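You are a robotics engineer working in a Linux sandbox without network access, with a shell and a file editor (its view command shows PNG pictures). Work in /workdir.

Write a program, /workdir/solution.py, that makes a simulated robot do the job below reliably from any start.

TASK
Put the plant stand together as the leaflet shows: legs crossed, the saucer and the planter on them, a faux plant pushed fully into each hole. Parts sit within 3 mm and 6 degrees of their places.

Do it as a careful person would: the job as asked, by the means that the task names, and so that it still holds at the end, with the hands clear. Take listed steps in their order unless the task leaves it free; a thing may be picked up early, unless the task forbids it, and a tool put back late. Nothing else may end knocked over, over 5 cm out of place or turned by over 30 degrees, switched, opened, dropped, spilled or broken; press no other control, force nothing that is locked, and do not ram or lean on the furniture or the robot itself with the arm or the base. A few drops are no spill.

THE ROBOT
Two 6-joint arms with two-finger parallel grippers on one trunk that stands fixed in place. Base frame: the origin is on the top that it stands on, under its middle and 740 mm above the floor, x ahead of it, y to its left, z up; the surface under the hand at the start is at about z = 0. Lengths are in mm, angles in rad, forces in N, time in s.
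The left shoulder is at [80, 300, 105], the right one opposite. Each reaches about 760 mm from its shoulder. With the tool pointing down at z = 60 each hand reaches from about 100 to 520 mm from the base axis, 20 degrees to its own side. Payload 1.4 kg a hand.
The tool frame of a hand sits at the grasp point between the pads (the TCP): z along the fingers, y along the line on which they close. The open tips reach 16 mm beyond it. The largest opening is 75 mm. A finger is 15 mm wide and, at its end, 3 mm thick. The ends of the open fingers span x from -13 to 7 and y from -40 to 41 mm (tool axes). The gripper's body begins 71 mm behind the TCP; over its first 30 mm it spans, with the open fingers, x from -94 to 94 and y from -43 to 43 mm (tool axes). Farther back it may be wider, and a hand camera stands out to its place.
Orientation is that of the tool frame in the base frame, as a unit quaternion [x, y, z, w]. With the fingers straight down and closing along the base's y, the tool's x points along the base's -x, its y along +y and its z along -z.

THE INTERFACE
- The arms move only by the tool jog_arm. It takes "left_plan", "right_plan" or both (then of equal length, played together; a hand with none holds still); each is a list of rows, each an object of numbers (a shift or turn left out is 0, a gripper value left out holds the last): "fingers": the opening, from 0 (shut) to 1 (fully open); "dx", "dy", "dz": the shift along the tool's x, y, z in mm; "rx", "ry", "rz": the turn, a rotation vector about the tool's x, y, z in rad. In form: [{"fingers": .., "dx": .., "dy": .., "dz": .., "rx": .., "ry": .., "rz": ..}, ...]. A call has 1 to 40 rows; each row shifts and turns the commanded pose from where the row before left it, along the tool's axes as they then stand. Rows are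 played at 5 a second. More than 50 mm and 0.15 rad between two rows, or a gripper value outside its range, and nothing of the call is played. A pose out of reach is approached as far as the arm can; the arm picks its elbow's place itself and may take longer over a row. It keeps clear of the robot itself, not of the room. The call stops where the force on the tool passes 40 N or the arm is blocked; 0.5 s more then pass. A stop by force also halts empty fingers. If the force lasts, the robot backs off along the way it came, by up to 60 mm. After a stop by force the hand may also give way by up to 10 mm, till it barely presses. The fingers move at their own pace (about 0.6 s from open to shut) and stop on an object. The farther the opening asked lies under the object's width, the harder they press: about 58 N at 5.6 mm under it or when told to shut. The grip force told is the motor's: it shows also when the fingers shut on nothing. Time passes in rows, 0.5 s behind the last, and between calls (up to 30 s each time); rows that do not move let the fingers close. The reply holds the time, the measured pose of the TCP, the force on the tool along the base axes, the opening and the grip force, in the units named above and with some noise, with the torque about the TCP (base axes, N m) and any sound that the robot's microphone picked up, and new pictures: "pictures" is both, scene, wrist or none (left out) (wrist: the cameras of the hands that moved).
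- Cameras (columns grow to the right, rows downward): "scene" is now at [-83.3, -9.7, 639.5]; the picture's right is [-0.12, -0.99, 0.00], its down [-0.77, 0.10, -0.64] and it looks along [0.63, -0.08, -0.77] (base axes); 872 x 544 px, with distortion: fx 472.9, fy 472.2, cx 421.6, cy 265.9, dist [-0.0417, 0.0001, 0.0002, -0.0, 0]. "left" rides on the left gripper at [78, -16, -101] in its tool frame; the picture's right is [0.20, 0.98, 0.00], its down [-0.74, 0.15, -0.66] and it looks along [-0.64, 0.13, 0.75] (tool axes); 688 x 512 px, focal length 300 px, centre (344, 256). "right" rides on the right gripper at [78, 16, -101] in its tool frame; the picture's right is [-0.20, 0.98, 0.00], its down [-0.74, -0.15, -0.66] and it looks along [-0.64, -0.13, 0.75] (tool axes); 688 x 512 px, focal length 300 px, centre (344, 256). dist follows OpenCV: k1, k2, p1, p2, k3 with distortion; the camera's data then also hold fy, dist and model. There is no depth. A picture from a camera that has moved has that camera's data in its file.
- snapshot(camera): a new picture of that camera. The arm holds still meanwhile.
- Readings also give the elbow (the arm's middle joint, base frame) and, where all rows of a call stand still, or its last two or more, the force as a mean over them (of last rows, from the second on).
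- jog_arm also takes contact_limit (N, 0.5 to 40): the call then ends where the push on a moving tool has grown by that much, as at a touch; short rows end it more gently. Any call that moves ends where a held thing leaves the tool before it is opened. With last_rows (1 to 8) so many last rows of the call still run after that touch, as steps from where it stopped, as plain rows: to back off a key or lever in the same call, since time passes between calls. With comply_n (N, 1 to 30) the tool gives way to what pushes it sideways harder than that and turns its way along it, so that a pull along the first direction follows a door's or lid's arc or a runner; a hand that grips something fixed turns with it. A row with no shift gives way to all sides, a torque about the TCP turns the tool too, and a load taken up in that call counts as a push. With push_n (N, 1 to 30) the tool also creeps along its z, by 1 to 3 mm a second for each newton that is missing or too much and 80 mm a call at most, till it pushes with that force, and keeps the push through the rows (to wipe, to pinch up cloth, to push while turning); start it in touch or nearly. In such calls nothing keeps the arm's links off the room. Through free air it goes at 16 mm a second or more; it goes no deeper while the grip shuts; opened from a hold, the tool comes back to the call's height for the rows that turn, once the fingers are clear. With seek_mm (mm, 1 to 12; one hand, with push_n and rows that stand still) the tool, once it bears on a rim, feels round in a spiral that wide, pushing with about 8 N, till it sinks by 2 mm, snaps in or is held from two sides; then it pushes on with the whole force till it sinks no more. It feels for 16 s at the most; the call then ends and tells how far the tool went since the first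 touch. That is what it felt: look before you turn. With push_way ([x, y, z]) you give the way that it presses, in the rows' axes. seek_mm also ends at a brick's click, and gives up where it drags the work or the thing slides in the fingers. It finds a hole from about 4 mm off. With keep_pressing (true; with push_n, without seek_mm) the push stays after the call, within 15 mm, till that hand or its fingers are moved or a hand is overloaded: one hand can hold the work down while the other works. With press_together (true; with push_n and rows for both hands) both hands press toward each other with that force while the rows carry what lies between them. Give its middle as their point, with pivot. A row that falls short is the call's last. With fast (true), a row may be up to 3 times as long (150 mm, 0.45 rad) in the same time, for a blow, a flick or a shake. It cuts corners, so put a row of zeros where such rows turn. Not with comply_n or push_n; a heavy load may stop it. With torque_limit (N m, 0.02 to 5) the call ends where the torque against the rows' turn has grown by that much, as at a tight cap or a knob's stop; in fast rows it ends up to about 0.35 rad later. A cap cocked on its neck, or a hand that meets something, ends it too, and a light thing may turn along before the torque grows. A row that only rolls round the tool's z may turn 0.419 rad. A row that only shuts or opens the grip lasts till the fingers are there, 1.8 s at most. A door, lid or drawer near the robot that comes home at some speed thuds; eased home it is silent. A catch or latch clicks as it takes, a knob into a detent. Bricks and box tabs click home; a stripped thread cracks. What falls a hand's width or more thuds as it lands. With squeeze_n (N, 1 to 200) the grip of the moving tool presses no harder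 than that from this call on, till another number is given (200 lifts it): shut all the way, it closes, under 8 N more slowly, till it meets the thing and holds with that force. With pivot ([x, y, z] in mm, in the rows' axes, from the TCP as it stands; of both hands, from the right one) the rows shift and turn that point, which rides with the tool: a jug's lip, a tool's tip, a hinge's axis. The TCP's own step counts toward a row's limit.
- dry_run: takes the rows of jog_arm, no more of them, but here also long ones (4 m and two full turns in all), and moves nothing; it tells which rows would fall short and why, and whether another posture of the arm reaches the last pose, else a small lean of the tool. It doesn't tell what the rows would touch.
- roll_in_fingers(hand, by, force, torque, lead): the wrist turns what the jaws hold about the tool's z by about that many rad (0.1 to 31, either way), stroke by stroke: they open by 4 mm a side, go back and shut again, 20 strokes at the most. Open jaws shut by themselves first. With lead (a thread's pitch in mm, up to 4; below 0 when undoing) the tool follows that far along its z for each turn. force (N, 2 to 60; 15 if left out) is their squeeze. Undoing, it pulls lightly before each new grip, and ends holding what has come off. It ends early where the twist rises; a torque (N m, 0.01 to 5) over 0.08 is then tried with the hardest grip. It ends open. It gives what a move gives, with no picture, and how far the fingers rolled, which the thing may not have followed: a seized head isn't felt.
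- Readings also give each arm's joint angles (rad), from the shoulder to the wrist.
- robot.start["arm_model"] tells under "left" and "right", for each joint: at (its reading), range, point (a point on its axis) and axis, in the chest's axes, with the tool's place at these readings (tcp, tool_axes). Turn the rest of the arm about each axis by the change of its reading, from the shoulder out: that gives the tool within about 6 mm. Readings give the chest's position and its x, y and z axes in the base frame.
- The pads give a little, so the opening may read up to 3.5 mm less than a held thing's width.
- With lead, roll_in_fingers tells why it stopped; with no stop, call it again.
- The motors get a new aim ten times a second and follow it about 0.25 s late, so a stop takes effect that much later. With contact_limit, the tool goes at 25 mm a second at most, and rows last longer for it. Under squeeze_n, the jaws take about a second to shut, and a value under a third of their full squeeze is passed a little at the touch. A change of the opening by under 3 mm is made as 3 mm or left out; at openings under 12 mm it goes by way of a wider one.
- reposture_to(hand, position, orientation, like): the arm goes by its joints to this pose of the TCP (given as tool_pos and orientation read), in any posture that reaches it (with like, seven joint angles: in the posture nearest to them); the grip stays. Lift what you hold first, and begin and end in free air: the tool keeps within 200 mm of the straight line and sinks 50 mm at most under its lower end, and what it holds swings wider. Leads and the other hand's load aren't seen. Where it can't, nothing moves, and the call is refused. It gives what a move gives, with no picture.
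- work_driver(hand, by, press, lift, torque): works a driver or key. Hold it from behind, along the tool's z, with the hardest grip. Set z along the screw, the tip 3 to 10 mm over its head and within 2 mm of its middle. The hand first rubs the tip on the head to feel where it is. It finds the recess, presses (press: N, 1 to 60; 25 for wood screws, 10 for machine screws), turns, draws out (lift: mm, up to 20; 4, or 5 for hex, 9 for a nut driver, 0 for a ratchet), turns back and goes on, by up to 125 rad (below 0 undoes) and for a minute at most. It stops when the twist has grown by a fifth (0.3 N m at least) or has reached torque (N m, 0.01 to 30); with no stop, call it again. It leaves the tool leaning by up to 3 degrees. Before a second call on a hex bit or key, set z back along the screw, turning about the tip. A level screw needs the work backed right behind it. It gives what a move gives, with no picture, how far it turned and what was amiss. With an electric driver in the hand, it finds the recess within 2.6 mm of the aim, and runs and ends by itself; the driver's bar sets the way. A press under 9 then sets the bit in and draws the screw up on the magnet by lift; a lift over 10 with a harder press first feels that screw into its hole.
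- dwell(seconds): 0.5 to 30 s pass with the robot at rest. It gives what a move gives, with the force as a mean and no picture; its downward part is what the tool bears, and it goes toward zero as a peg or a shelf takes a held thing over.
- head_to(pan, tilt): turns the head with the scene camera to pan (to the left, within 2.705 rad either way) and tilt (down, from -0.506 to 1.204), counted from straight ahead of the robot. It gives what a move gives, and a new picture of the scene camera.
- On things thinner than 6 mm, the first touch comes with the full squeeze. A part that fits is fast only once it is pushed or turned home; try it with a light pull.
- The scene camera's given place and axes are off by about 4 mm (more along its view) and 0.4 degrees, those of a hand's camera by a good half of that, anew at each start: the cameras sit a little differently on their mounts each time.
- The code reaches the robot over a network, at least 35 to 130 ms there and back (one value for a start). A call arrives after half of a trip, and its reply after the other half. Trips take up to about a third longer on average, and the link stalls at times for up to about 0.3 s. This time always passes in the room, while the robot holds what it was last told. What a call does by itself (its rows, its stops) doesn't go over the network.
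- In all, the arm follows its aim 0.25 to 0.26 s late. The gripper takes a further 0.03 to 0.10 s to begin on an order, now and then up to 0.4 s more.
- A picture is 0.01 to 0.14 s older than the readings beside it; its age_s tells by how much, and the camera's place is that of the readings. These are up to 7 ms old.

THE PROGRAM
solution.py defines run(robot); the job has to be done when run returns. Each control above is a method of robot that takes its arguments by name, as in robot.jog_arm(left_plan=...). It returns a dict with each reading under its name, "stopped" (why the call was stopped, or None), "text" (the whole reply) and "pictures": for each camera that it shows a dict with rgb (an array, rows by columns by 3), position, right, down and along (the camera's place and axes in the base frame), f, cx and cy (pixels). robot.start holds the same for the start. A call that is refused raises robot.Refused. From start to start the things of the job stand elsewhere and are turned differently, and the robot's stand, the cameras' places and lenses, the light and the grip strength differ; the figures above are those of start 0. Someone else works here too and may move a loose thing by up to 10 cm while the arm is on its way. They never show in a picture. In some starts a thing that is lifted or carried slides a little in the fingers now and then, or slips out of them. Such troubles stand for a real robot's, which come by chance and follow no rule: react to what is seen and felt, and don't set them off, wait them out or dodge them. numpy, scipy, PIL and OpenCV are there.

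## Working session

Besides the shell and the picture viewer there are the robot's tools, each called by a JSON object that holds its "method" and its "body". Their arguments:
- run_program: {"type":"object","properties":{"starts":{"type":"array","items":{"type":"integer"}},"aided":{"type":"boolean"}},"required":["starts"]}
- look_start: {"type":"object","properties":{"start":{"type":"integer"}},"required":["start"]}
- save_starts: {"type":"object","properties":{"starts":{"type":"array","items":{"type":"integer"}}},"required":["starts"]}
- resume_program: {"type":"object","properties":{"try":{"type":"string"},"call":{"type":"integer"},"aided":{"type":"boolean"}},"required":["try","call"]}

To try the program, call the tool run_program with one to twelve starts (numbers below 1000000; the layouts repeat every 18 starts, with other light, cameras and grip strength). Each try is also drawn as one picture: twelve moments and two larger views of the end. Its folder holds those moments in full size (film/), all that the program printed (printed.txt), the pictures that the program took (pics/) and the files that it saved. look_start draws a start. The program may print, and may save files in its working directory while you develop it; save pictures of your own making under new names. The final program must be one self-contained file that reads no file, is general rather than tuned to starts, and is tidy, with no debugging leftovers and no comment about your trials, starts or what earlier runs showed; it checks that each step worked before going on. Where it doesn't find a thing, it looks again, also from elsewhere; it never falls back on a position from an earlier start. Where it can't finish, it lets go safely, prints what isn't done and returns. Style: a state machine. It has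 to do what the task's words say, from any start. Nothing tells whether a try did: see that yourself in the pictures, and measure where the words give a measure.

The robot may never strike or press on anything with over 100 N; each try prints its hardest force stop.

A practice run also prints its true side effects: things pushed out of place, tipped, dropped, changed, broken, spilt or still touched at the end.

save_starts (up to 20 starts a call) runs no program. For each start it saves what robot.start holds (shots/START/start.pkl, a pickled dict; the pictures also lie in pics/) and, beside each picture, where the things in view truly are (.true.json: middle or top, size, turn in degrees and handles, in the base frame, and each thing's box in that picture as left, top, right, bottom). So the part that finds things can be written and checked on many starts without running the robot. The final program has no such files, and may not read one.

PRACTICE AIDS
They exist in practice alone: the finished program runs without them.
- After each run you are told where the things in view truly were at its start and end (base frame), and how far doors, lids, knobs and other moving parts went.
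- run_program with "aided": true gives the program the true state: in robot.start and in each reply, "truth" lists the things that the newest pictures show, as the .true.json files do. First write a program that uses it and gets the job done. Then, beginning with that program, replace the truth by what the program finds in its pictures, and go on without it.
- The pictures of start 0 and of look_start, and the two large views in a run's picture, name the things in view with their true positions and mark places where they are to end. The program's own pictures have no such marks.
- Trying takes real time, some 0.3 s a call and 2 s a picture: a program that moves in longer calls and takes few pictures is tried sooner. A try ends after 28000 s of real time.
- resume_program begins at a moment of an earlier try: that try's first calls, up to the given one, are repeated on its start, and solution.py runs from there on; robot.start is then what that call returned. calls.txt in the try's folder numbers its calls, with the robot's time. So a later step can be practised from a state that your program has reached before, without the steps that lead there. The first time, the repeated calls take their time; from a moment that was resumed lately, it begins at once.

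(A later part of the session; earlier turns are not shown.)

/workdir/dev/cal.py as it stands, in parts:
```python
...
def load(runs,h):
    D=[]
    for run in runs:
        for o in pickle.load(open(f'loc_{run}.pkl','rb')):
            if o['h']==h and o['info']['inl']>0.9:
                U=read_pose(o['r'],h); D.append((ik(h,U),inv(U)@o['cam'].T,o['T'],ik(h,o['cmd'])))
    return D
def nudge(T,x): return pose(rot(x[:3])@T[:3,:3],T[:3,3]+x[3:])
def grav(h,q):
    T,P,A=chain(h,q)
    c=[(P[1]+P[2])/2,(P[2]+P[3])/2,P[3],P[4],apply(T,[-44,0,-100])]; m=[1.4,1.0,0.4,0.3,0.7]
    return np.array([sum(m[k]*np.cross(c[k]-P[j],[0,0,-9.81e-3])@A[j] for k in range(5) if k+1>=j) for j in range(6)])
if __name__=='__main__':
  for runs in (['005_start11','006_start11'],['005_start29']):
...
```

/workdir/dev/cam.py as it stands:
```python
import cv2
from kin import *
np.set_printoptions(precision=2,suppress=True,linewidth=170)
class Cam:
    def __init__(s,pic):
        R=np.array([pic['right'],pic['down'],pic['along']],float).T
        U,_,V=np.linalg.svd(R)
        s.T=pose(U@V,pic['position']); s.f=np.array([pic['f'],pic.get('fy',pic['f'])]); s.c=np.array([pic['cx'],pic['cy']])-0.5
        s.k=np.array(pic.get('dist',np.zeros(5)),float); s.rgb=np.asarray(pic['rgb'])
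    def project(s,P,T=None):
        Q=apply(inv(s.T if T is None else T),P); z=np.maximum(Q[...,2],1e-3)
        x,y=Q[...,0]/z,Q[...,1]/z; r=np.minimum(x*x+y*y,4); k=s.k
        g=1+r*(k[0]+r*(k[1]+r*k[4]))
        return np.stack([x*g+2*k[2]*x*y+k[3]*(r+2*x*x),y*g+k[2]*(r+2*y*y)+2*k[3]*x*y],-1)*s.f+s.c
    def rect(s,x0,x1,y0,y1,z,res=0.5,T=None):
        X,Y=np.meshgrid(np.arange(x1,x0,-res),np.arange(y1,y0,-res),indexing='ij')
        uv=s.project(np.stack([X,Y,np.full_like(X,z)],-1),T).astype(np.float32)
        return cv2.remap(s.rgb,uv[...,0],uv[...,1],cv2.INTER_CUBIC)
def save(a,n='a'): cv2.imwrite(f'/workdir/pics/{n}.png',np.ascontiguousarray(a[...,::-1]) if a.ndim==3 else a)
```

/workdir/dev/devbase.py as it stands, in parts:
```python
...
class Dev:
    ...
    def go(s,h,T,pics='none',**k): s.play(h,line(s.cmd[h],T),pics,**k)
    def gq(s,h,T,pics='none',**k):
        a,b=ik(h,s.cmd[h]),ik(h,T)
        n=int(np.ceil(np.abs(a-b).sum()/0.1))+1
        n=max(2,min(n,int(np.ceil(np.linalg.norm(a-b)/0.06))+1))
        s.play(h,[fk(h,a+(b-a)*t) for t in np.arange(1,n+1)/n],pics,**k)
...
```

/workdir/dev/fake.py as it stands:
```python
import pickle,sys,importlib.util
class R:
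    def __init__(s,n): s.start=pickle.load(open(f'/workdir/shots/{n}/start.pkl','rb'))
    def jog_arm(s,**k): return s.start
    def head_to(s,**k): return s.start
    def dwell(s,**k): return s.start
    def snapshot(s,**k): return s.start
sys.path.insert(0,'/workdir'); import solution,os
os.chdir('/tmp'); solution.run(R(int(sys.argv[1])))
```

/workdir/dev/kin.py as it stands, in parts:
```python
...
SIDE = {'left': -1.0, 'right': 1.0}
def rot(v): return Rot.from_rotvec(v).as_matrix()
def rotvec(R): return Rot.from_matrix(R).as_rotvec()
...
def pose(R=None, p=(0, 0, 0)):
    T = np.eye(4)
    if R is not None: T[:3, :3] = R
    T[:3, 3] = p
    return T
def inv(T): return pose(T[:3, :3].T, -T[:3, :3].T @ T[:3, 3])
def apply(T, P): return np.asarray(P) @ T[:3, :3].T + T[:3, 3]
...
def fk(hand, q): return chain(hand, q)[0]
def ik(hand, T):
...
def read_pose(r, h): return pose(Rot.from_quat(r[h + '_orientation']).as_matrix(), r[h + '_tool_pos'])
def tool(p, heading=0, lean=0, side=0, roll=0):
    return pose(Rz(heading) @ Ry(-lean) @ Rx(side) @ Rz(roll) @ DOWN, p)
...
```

View /workdir/pics/a.png

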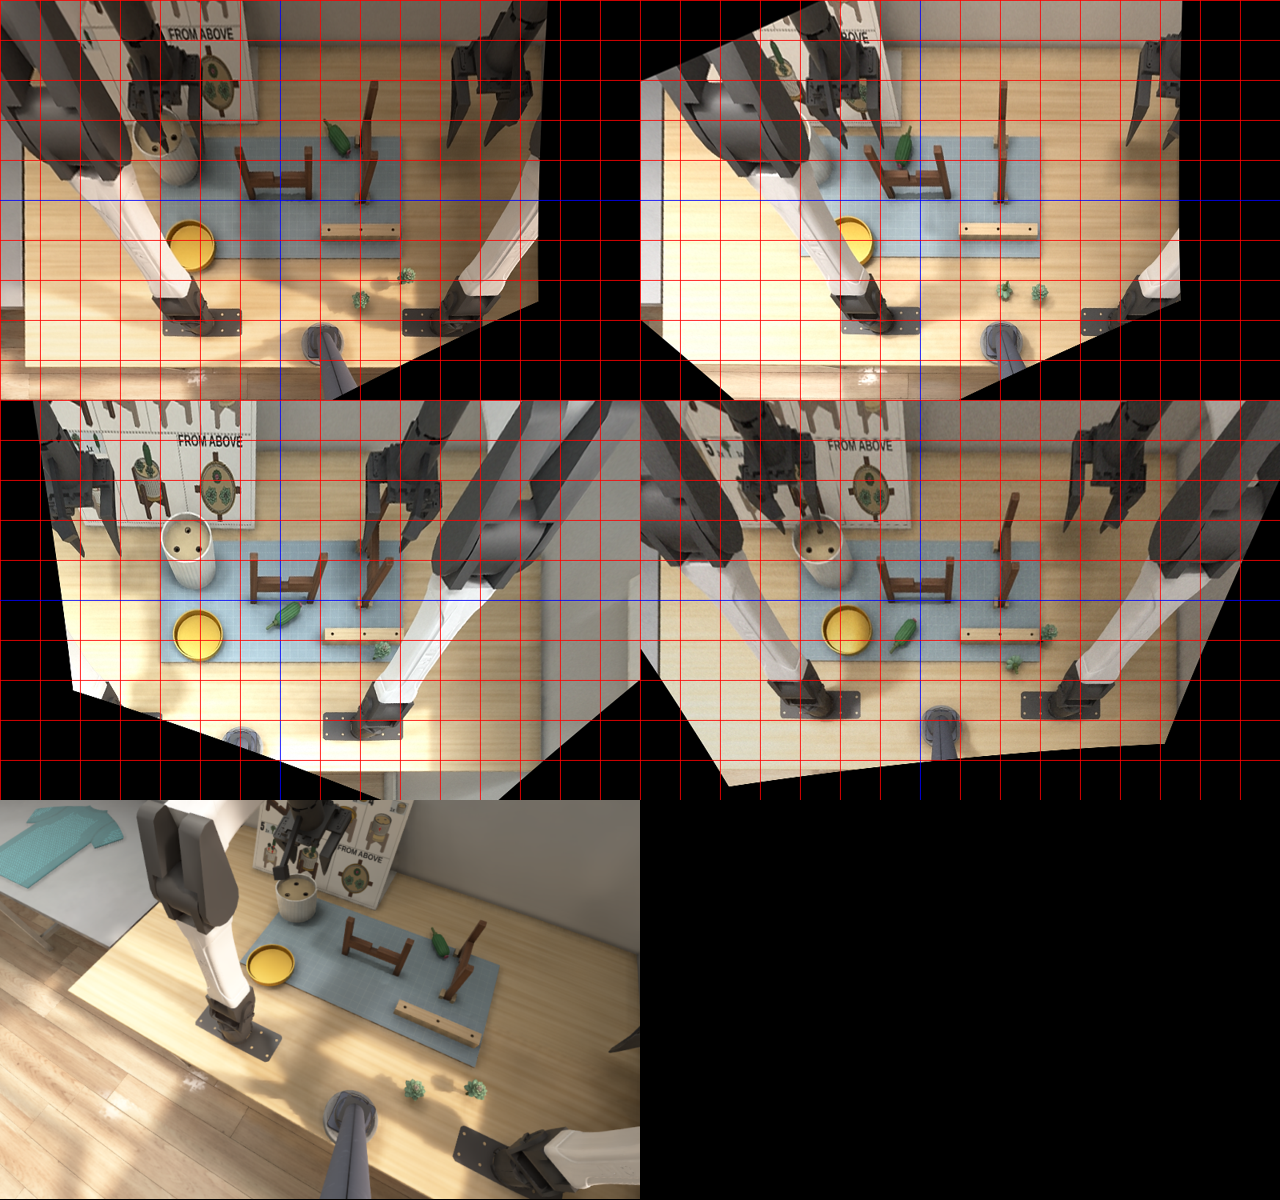

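```bash
cd /workdir/dev; cat > fixloc.py <<'EOF'
from cal import *
runs=['005_start11','006_start11']
out={}
for h in SIDE:
    D=load(runs,h); C=D[0][1].copy(); C[:3,3]=np.mean([d[1][:3,3] for d in D],0); C[:3,:3]=Rot.from_matrix([d[1][:3,:3] for d in D]).mean().as_matrix()
    def pred(x,q,qc):
        return pose(rot(x[24:27]),x[27:30])@fk(h,q+x[:6]+x[12:18]*grav(h,q)+x[18:24]*np.tanh((qc-q)/0.004))@nudge(C,x[6:12])
    def res(x,pw):
        o=[]
        for q,_,T,qc in D:
            U=pred(x,q,qc); e=T[:3,3]-U[:3,3]; e[:2]=(e[:2]+10)%20-10
            o.append(np.r_[e*[pw,pw,1],np.degrees(rotvec(T[:3,:3]@U[:3,:3].T))*4])
        return np.r_[np.ravel(o),x[:6]/0.04,x[6:9]/0.005,x[9:12]/2,x[12:27]/0.01,x[27:30]/5]
    x=least_squares(res,np.zeros(30),args=(0,),x_scale='jac').x
    x=least_squares(res,x,args=(1,),x_scale='jac',loss='soft_l1').x
    print(h,res(x,1)[:len(D)*6].reshape(-1,6).std(0),x[27:30])
    for run in runs:
        L=pickle.load(open(f'../runs/{run}/log.pkl','rb')); loc={o['r']['clock']:o for o in pickle.load(open(f'loc_{run}.pkl','rb')) if o['h']==h}
        k=0
        for l in L:
            if h in l['r']['pictures']:
                c=Cam(l['r']['pictures'][h]); U=pred(x,ik(h,read_pose(l['r'],h)),ik(h,l['cmd'])); o=loc.get(l['r']['clock'])
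                if o and o['info']['inl']>0.9:
                    T=o['T'].copy(); T[:2,3]-=np.round((T[:2,3]-U[:2,3])/20)*20; U=T
                c.T=U; out[run[:3],h[0],k]=c; k+=1
pickle.dump(out,open('cams11.pkl','wb'))
EOF
python3 fixloc.py; cat > plane.py <<'EOF'
from cam import *
import pickle
C=pickle.load(open('cams11.pkl','rb'))
def plane(c,o,u,v,ur,vr,res=0.2,tick=10):
    o,u,v=map(np.array,(o,u,v))
    U,V=np.meshgrid(np.arange(ur[0],ur[1],res),np.arange(vr[1],vr[0],-res))
    uv=c.project(o+U[...,None]*u+V[...,None]*v).astype(np.float32)
    a=cv2.remap(c.rgb,uv[...,0],uv[...,1],cv2.INTER_CUBIC)
    a=(255*(a/255.)**0.7).astype(np.uint8)
    for x in range(int(np.ceil(ur[0]/tick))*tick,int(ur[1]),tick):
        for y in range(int(np.ceil(vr[0]/tick))*tick,int(vr[1]),tick):
            cv2.circle(a,(int(round((x-ur[0])/res)),int(round((vr[1]-y)/res))),1,(255,0,0),-1)
        cv2.putText(a,str(x),(int((x-ur[0])/res)-8,a.shape[0]-3),0,0.35,(255,0,255))
    for y in range(int(np.ceil(vr[0]/tick))*tick,int(vr[1]),tick): cv2.putText(a,str(y),(0,int((vr[1]-y)/res)+3),0,0.35,(255,0,255))
    return a
if __name__=='__main__':
    a=plane(C['006','r',0],[360,3,6],[0,-1,0],[0,0,1],(-85,85),(-5,130))
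    b=plane(C['006','r',2],[428,-205,6],[1,0,0],[0,0,1],(-85,85),(-5,130))
    c=plane(C['006','r',1],[360,3,6],[0,-1,0],[0,0,1],(-85,85),(-5,130))
    d=plane(C['006','r',0],[428,-189,6],[-1,0,0],[0,0,1],(-85,85),(-5,130))
    save(np.vstack([np.hstack([a,b]),np.hstack([c,d])]))
EOF
python3 plane.py
```

```text
left [0.53 0.62 0.39 0.46 0.47 0.47] [-245.18   -0.73   -0.63]
right [0.43 0.42 0.85 0.34 0.52 0.28] [224.45  -0.93  -1.88]
```

View /workdir/pics/a.png

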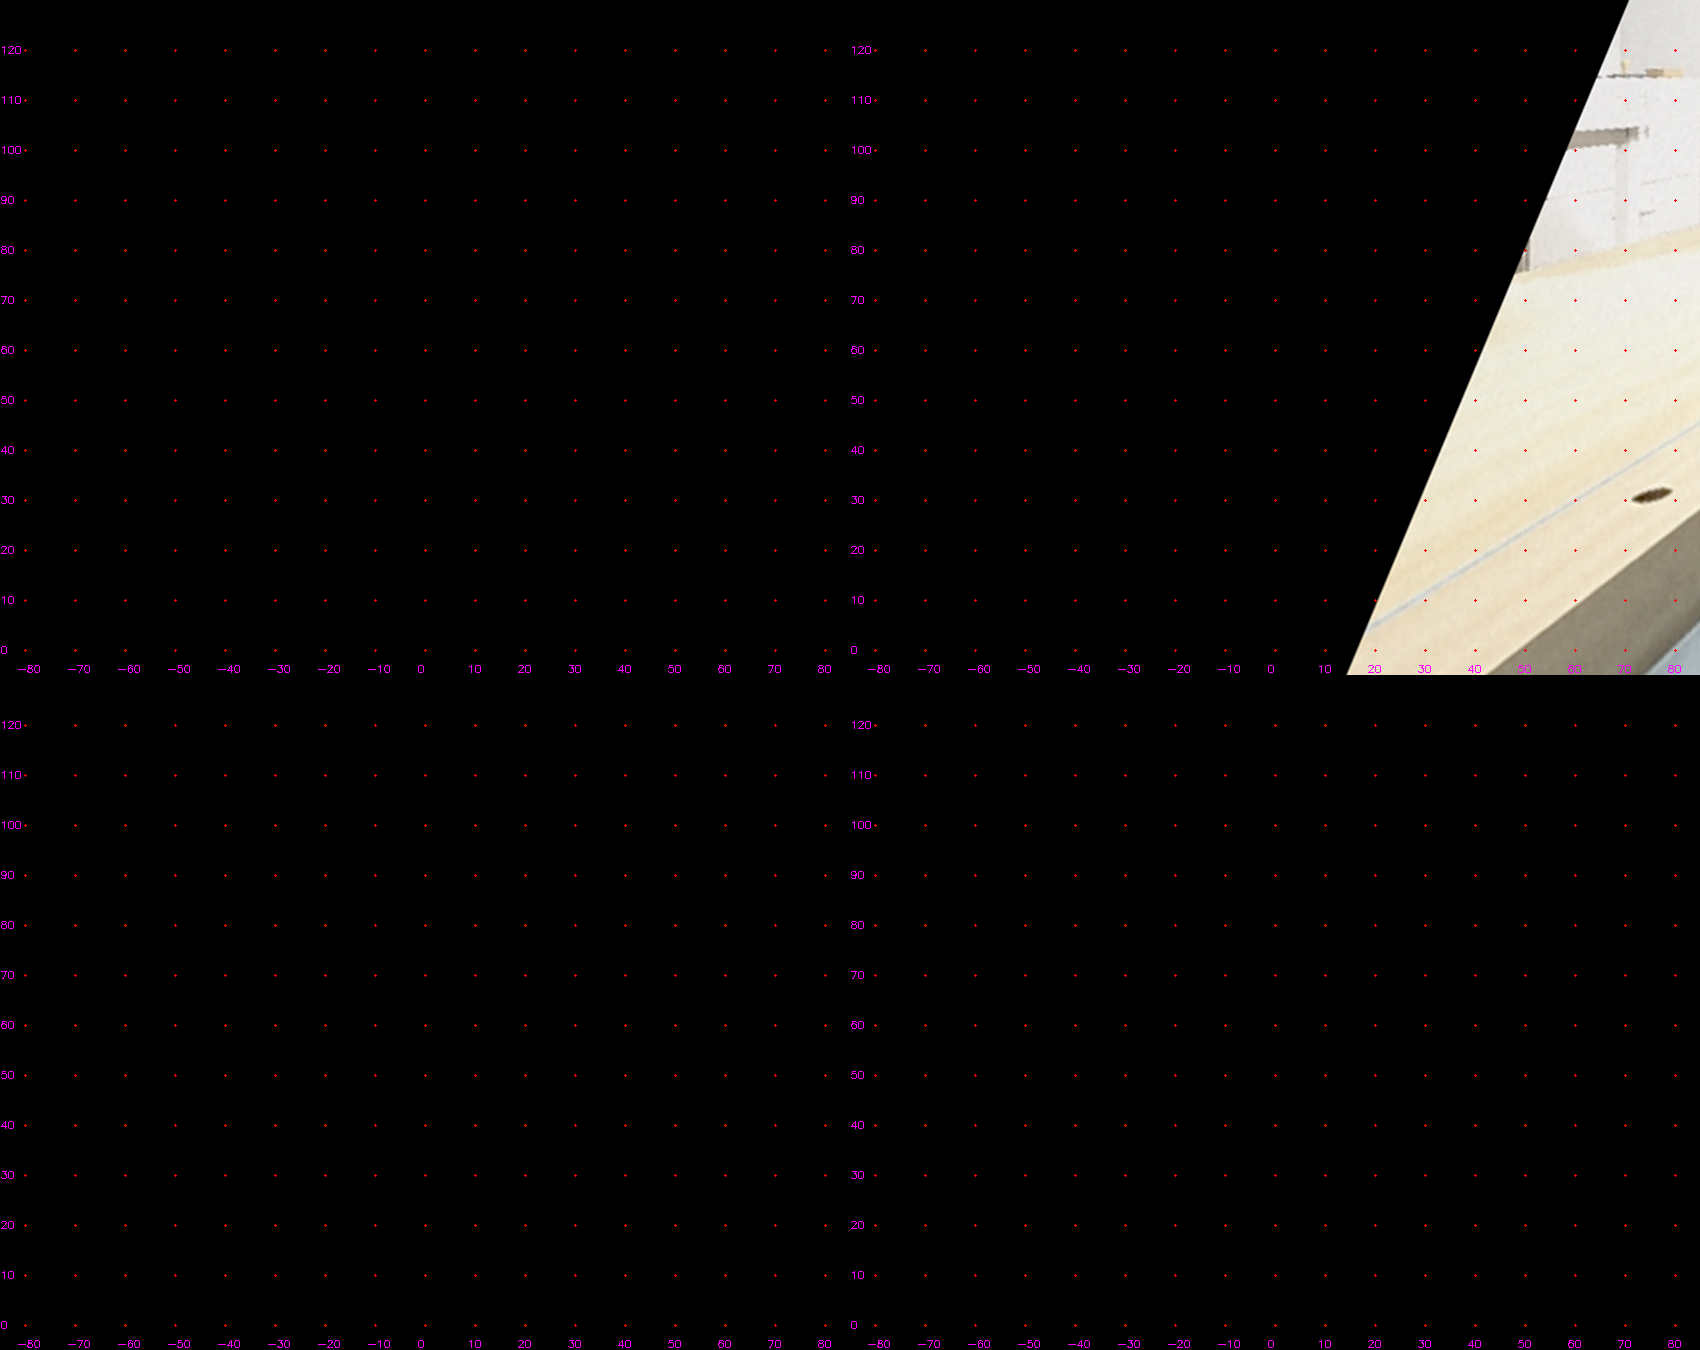

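```bash
cd /workdir/dev; sed -i 's/    print(h,res(x,1)/    x[27:29]=(x[27:29]+10)%20-10\n    print(h,res(x,1)/' fixloc.py; python3 fixloc.py; python3 plane.py; python3 -c "
from PIL import Image
a=Image.open('/workdir/pics/a.png'); a.crop((0,0,1700,1350)).save('/workdir/pics/a.png')"
```

```text
left [0.53 0.62 0.39 0.46 0.47 0.47] [-5.18 -0.73 -0.63]
right [0.43 0.42 0.85 0.34 0.52 0.28] [ 4.45 -0.93 -1.88]
```

View /workdir/pics/a.png

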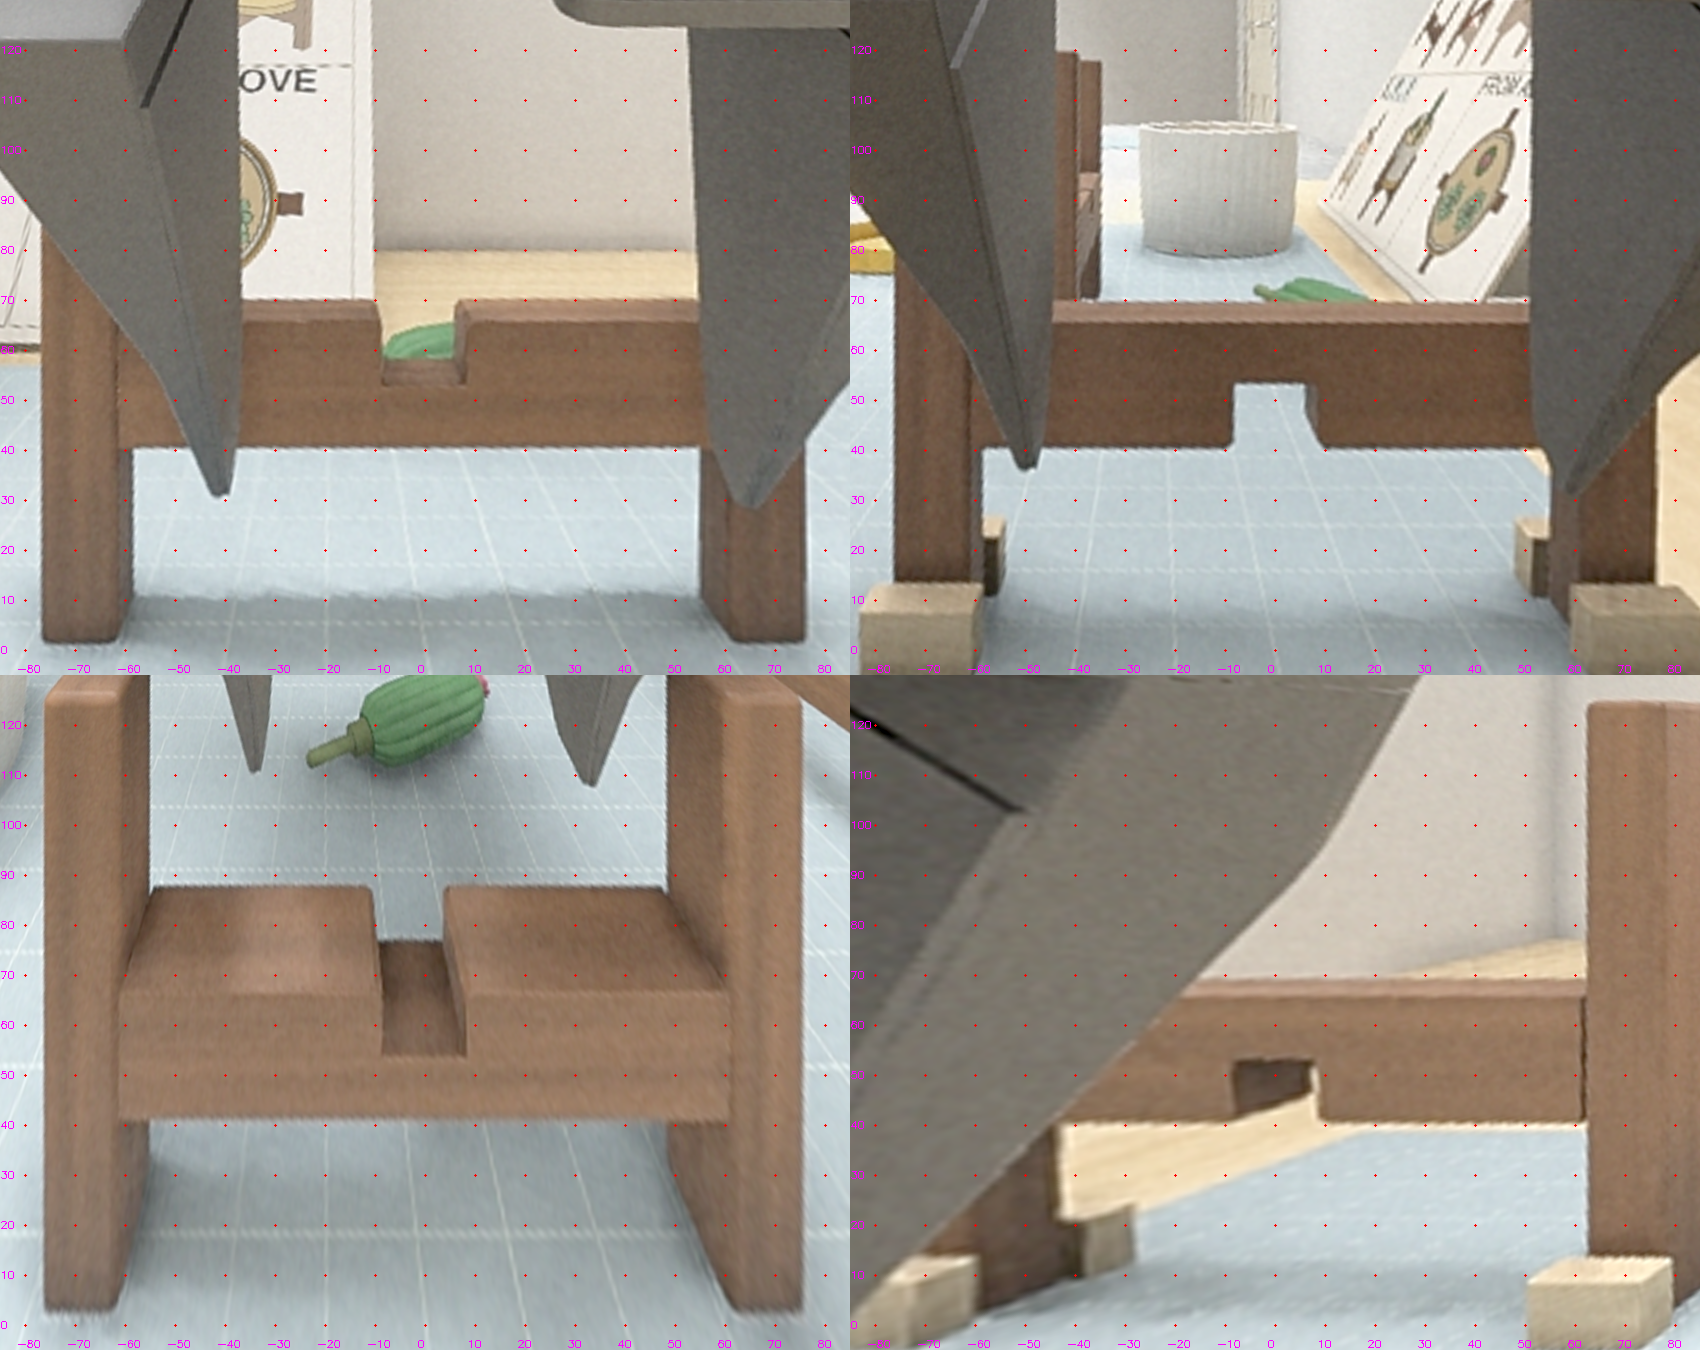

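```bash
cd /workdir/dev; cat > p2.py <<'EOF'
from plane import *
def side(c,o,ur,vr,res,axis=(0,0,1)):
    o=np.array(o,float); axis=np.array(axis,float); u=np.cross(o-c.T[:3,3],axis); u/=np.linalg.norm(u)
    return plane(c,o,u,axis,ur,vr,res)
a=plane(C['006','l',2],[448,218,88],[0,-1,0],[1,0,0],(-60,60),(-60,60),0.25)
b=plane(C['006','l',2],[448,218,76],[0,-1,0],[1,0,0],(-60,60),(-60,60),0.25)
c=plane(C['006','l',0],[248,176,22],[0,-1,0],[1,0,0],(-66,66),(-66,66),0.275)
d=side(C['006','r',5],[243,-381,0],(-30,30),(-10,110),0.25)
ax=np.array([np.sin(np.radians(23)),-np.cos(np.radians(23)),0])
e=side(C['006','r',1],[472,-14,21],(-30,30),(-60,60),0.25,ax)
f=side(C['006','l',3],[448,218,6],(-60,60),(-20,100),0.25)
g=side(C['006','l',5],[243,-381,0],(-30,30),(-10,110),0.25)
h=side(C['006','l',1],[248,176,6],(-66,66),(-50,82),0.275)
save(np.vstack([np.hstack([a,b,c[:480,:480]]),np.hstack([d,e,f,h[:480,:480]])]))
EOF
python3 p2.py
```

```text
(no output)
```

View /workdir/pics/a.png

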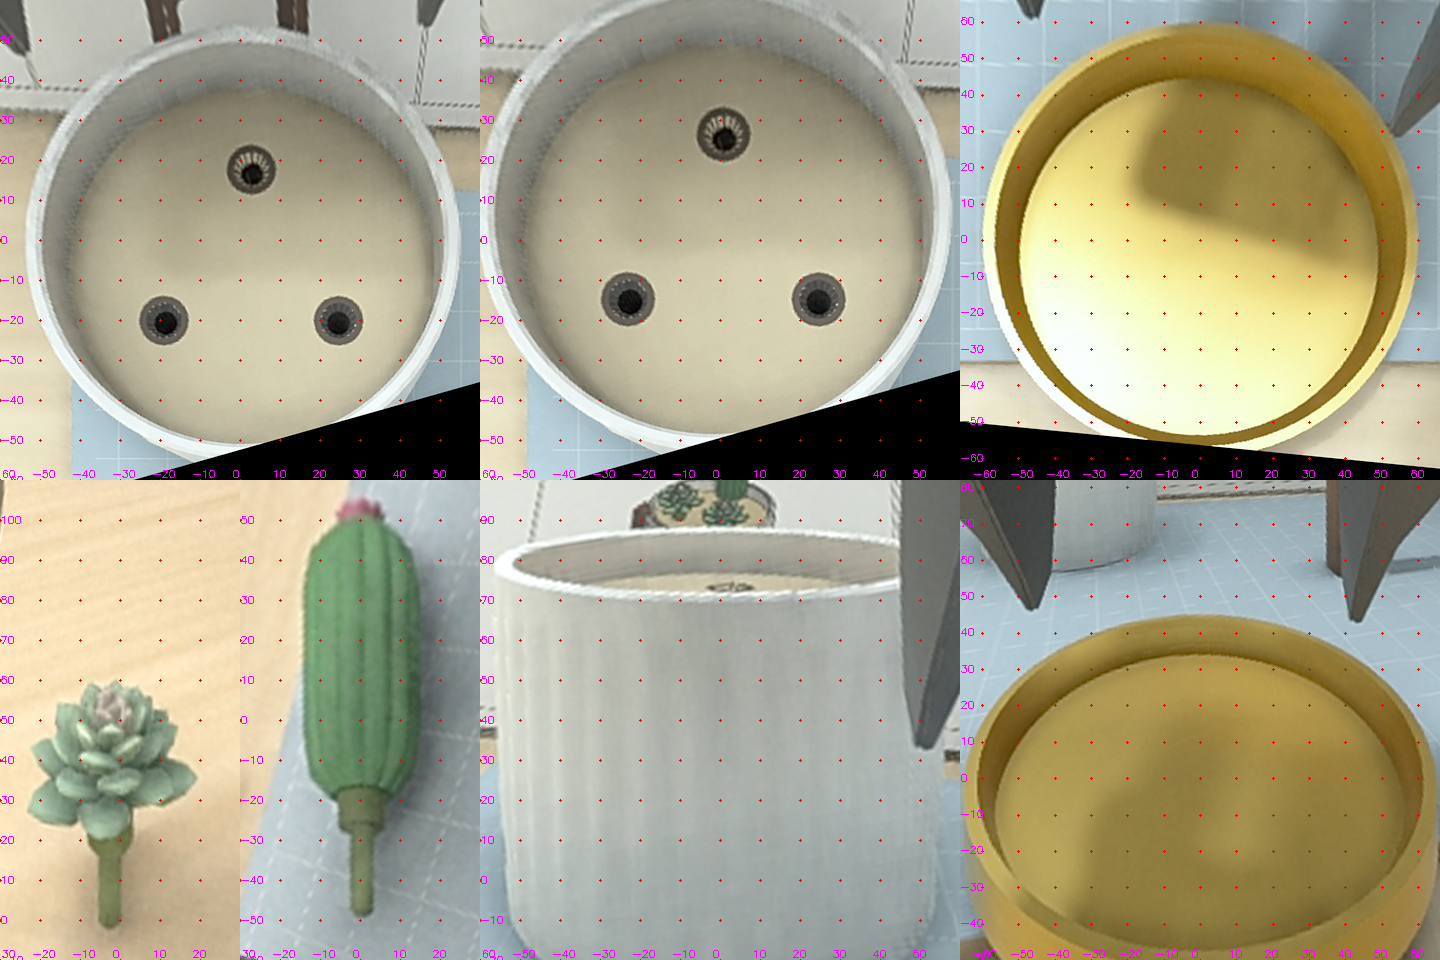

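```bash
cd /workdir/dev; cat > e4.py <<'EOF'
def run(robot):
    d=Dev(robot)
    for h in SIDE:
        sg=-SIDE[h]
        d.go(h,tool([400,292*sg,140]))
        d.go(h,tool([400,292*sg,220],lean=0.45))
    d.gq('left',tool([170,100,120],-1.1,0.0))
    d.gq('left',tool([170,100,70],-1.1,0.0))
    d.gq('right',tool([330,-380,120],-0.2,0.0))
    d.gq('right',tool([330,-380,95],-0.2,0.0))
    for f in (1,.8,.6,.4,.2,.08,0,1):
        r=robot.jog_arm(left_plan=[{'fingers':f}]+[{}]*5,right_plan=[{'fingers':f}]+[{}]*5,pictures='wrist'); d.log.append(dict(h='both',r=r)); print(f,r['left_width'],r['right_width'],r['left_finger_force'],list(r['pictures']))
    d.gq('left',tool([170,100,150],-1.1,0.1))
    d.gq('left',tool([250,250,250],-0.3,0.6))
    d.gq('right',tool([330,-380,200],-0.2,0.4))
    d.gq('left',tool([340,90,330],-np.pi/2,1.2))
    for T,f in ((tool([330,-100,200],0,0.5),1),(tool([330,-100,200],0,0.5),0),(tool([330,-60,230],1.57,0.9),1),(tool([330,-60,230],1.57,0.9),0)):
        d.gq('right',T)
        r=robot.jog_arm(left_plan=[{}]*6,right_plan=[{'fingers':f}]+[{}]*5,pictures='both'); d.log.append(dict(h='both',r=r));print(list(r['pictures']))
        r=robot.snapshot(camera='left'); d.log.append(dict(h='snap',r=r)); print(r.keys())
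    d.save()
EOF
cat kin.py devbase.py e4.py > ../solution.py; sed -i "s/    def snapshot/    def reposture_to(s,**k): return s.start\n    def snapshot/" fake.py; python3 fake.py 11 | tail -1 | cut -c1-100
```

```text
dict_keys(['stopped', 'text', 'clock', 'left_tool_pos', 'left_orientation', 'left_contact_force', 'l
```

{"method": "run_program", "body": {"starts": [7]}}

```text
start 7: the program ran to its end; ended at 68 s after 32 calls; force stops 0; side effects: none; picture: runs/008_start7/film.png
truly, at the start (base frame, mm): crossing leg frame middle [428.0, -297.0, 69.0], turned 0.0 degrees; gilt saucer middle [278.0, 107.0, 14.0], turned 38.0 degrees; white planter middle [448.0, 118.0, 47.0], turned -90.0 degrees; faux cactus middle [319.0, -98.0, 21.0], turned 36.0 degrees; faux succulent middle [225.0, -324.0, 35.0], turned 83.0 degrees; notched leg frame middle [368.0, -97.0, 69.0], turned -90.0 degrees; planter project board middle [368.0, -97.0, 15.0], turned -90.0 degrees; plant stand leaflet middle [649.0, 178.0, 133.0], turned -91.0 degrees
truly, at the end (base frame, mm): crossing leg frame middle [428.0, -297.0, 69.0], turned 0.0 degrees; gilt saucer middle [278.0, 107.0, 14.0], turned 38.0 degrees; white planter middle [448.0, 118.0, 47.0], turned -90.0 degrees; faux cactus middle [319.0, -98.0, 21.0], turned 36.0 degrees; faux succulent middle [225.0, -324.0, 35.0], turned 83.0 degrees; faux succulent middle [153.0, -349.0, 29.0], turned -156.0 degrees; notched leg frame middle [368.0, -97.0, 69.0], turned -90.0 degrees; planter project board middle [368.0, -97.0, 15.0], turned -90.0 degrees; plant stand leaflet middle [649.0, 178.0, 133.0], turned -91.0 degrees
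left cmd [400. 292. 140.] err [ 5.5 -0.8 -0.4] [-0.92 -2.06  0.11] None [-6.2, 0.3, -4.0] 0.8 
left cmd [400. 292. 220.] err [-3.1  0.3 -1.9] [-0.76  2.24 -0.29] None [4.9, 1.4, 4.2] 2.4 
right cmd [ 400. -292.  140.] err [ 5.2  1.1 -1.5] [ 1.03 -1.37 -0.23] None [-6.1, -1.1, -4.0] 3.1 
right cmd [ 400. -292.  220.] err [-3.1 -1.1 -4.2] [0.7  2.24 0.04] None [6.5, -0.5, 5.7] 4.9 
left cmd [170. 100. 120.] err [ 1.5 -7.1 -3. ] [-0.94  0.44  1.18] None [4.3, -6.6, 2.7] 9.0 
left cmd [170. 100.  70.] err [-3.7  1.4  7.4] [-0.13  0.89  0.76] None [1.1, -1.0, 3.9] 10.8 
right cmd [ 330. -380.  120.] err [9.6 0.4 7.3] [-0.77 -3.03 -0.26] None [0.4, 1.9, 2.9] 13.2 
right cmd [ 330. -380.   95.] err [-2.8  2.9  9.7] [-0.02 -0.23 -0.13] None [0.2, 2.1, 2.9] 14.4 
1 75.0 75.0 0.1 ['right', 'left']
0.8 59.9 59.9 0.0 ['right', 'left']
0.6 45.1 45.1 0.0 ['right', 'left']
0.4 30.0 30.0 0.0 ['right', 'left']
0.2 15.1 15.1 0.1 ['right', 'left']
0.08 5.9 5.9 0.1 ['right', 'left']
0 0.0 0.0 41.5 ['right', 'left']
1 75.0 75.0 0.1 ['right', 'left']
left cmd [170. 100. 150.] err [ 0.5 -2.3 -9.6] [0.46 0.76 0.52] None [0.5, -0.4, -3.8] 32.8 
left cmd [250. 250. 250.] err [-0.   2.  -6.5] [1.2  1.69 0.15] None [0.5, -1.8, -3.7] 36.5 
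right cmd [ 330. -380.  200.] err [-6.9  2.5 -9.1] [ 0.28  2.96 -0.62] None [0.7, 2.1, -2.9] 38.2 
left cmd [340.  90. 330.] err [-2.7  5.  -5.3] [1.19 0.96 1.4 ] None [-6.8, -0.9, -6.5] 44.4 
right cmd [ 330. -100.  200.] err [-8.5 -6.4 -3.8] [-0.62  2.05  1.03] None [-3.0, -5.7, -3.9] 49.8 
['scene', 'right', 'left']
dict_keys(['stopped', 'text', 'taken', 'pictures'])
right cmd [ 330. -100.  200.] err [-7.6 -6.1 -3.1] [-0.61  1.71  0.55] None [-2.6, -4.7, -3.9] 52.6 
['scene', 'right', 'left']
dict_keys(['stopped', 'text', 'taken', 'pictures'])
right cmd [330. -60. 230.] err [-1.2  0.9 -7.2] [-2.06  2.16 -1.43] None [6.6, 3.4, 4.9] 62.1 
['scene', 'right', 'left']
dict_keys(['stopped', 'text', 'taken', 'pictures'])
right cmd [330. -60. 230.] err [-0.7  1.  -6. ] [-1.37  1.62 -0.7 ] None [5.1, 2.7, 3.3] 65.4 
['scene', 'right', 'left']
dict_keys(['stopped', 'text', 'taken', 'pictures'])
```

```bash
cd /workdir/dev; cat > p3.py <<'EOF'
from plane import *
L=pickle.load(open('../runs/008_start7/log.pkl','rb'))
B=[l['r'] for l in L if l['h']=='both']
print([l['r']['text'] for l in L if l['h']=='snap'][0])
o=[]
for r in B[8:]:
    T=read_pose(r,'right'); c=Cam(r['pictures']['left'])
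    k=len(o)
    o.append(plane(c,T[:3,3],T[:3,0] if k<2 else T[:3,1],-T[:3,2],(-110,110),(-30,190),0.5,20))
a=np.vstack([np.hstack(o[:2]),np.hstack(o[2:])])
b=np.vstack([cv2.resize(B[i]['pictures']['left']['rgb'][::-1,::-1],(590,440)) for i in (0,6)])
save(np.hstack([a,b]))
EOF
python3 p3.py
```

```text
taken
```

View /workdir/pics/a.png

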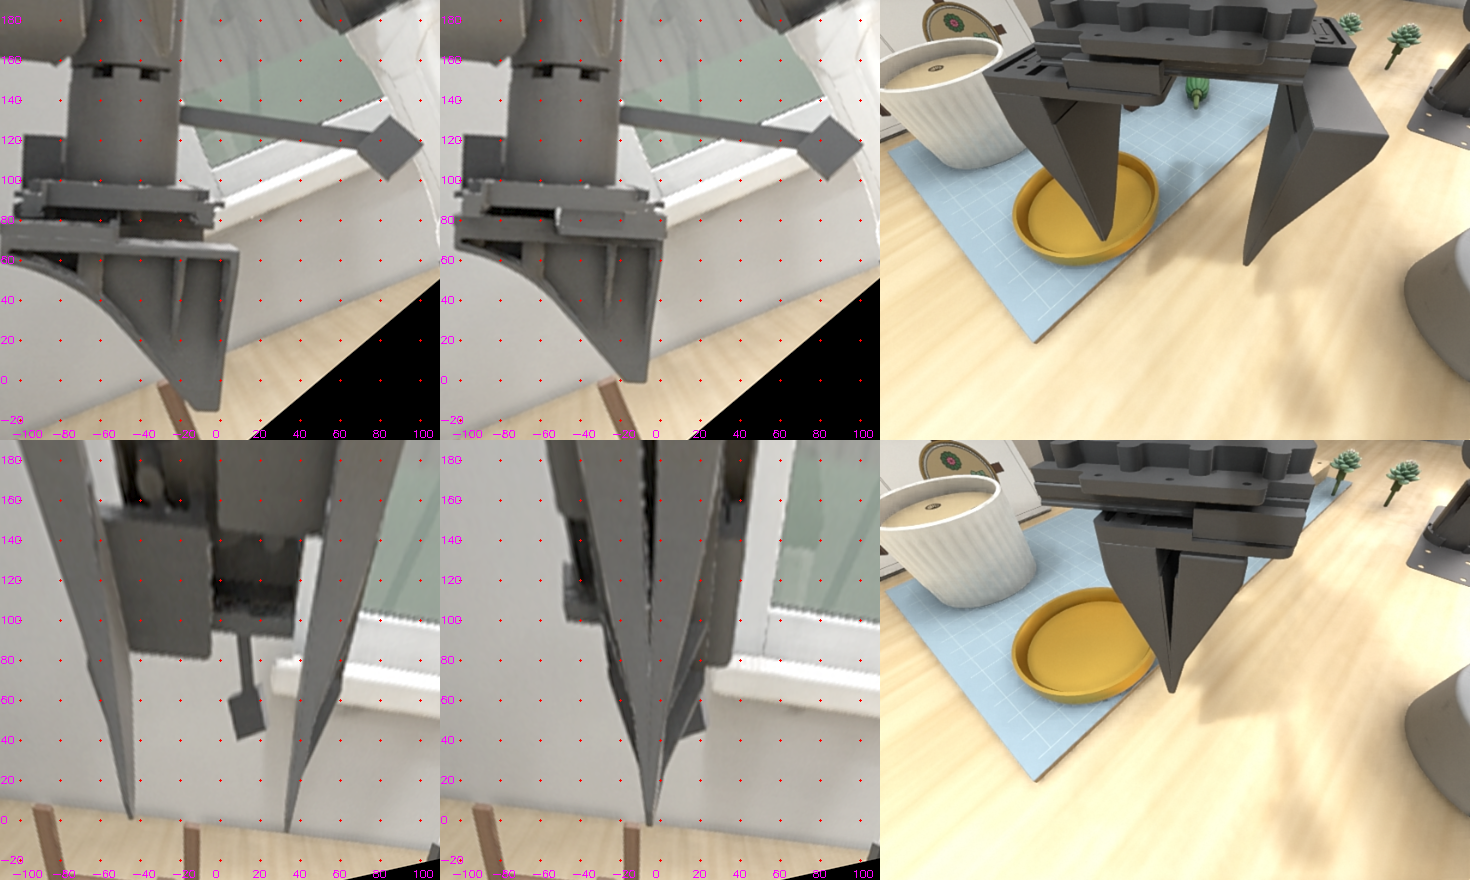

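```bash
cd /workdir/dev; cat > p4.py <<'EOF'
from plane import *
L=pickle.load(open('../runs/008_start7/log.pkl','rb'))
B=[l['r'] for l in L if l['h']=='both']
o=[]
for h in SIDE:
    r=B[0]; c=Cam(r['pictures'][h]); T=read_pose(r,h)
    row=[]
    for s in (-1,1):
        t=c.project(apply(T,[4,s*38.5,16])); x,y=int(t[0]),int(t[1])
        x0,y0=(x-45)//10*10,(y-15)//10*10
        a=cv2.resize(c.rgb[y0:y0+100,x0:x0+100],None,fx=4,fy=4,interpolation=cv2.INTER_CUBIC)
        a=(255*(a/255.)**0.6).astype(np.uint8)
        for P in ([7,37.5,16],[7,40.5,16],[-7,37.5,16],[-35,37.5,-18],[7,37.5,-10],[7,46,-10]):
            u=(c.project(apply(T,np.array(P)*[1,s,1]))-[x0,y0]+.5)*4
            cv2.circle(a,(int(u[0]),int(u[1])),2,(255,0,0),-1)
        cv2.putText(a,f'{h} {s} {x0},{y0}',(3,12),0,.45,(0,0,255)); row.append(a)
    o+=row
    print(h,(inv(T)@c.T).round(4).tolist())
save(np.hstack(o))
import glob
for h in SIDE:
    Cs=[]
    for f in glob.glob('../shots/*/start.pkl'):
        S=pickle.load(open(f,'rb')); Cs.append(inv(read_pose(S,h))@Cam(S['pictures'][h]).T)
    print(h,np.mean(Cs,0).round(4).tolist(),np.std(Cs,0)[:3,3])
EOF
python3 p4.py
```

```text
left [[0.2021, -0.7396, -0.642, 78.2296], [0.9794, 0.1515, 0.1337, -15.5479], [-0.0016, -0.6558, 0.7549, -100.5905], [0.0, 0.0, 0.0, 1.0]]
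right [[-0.2028, -0.7371, -0.6446, 77.9522], [0.9792, -0.1525, -0.1336, 16.1859], [0.0001, -0.6583, 0.7528, -99.6105], [0.0, 0.0, 0.0, 1.0]]
left [[0.203, -0.7387, -0.6427, 78.1541], [0.9792, 0.1533, 0.1331, -16.3425], [0.0002, -0.6563, 0.7545, -100.5971], [0.0, 0.0, 0.0, 1.0]] [0.27 0.32 0.13]
right [[-0.2031, -0.7388, -0.6426, 78.1823], [0.9792, -0.153, -0.1336, 16.1247], [0.0004, -0.6564, 0.7544, -100.0062], [0.0, 0.0, 0.0, 1.0]] [0.29 0.44 0.17]
```

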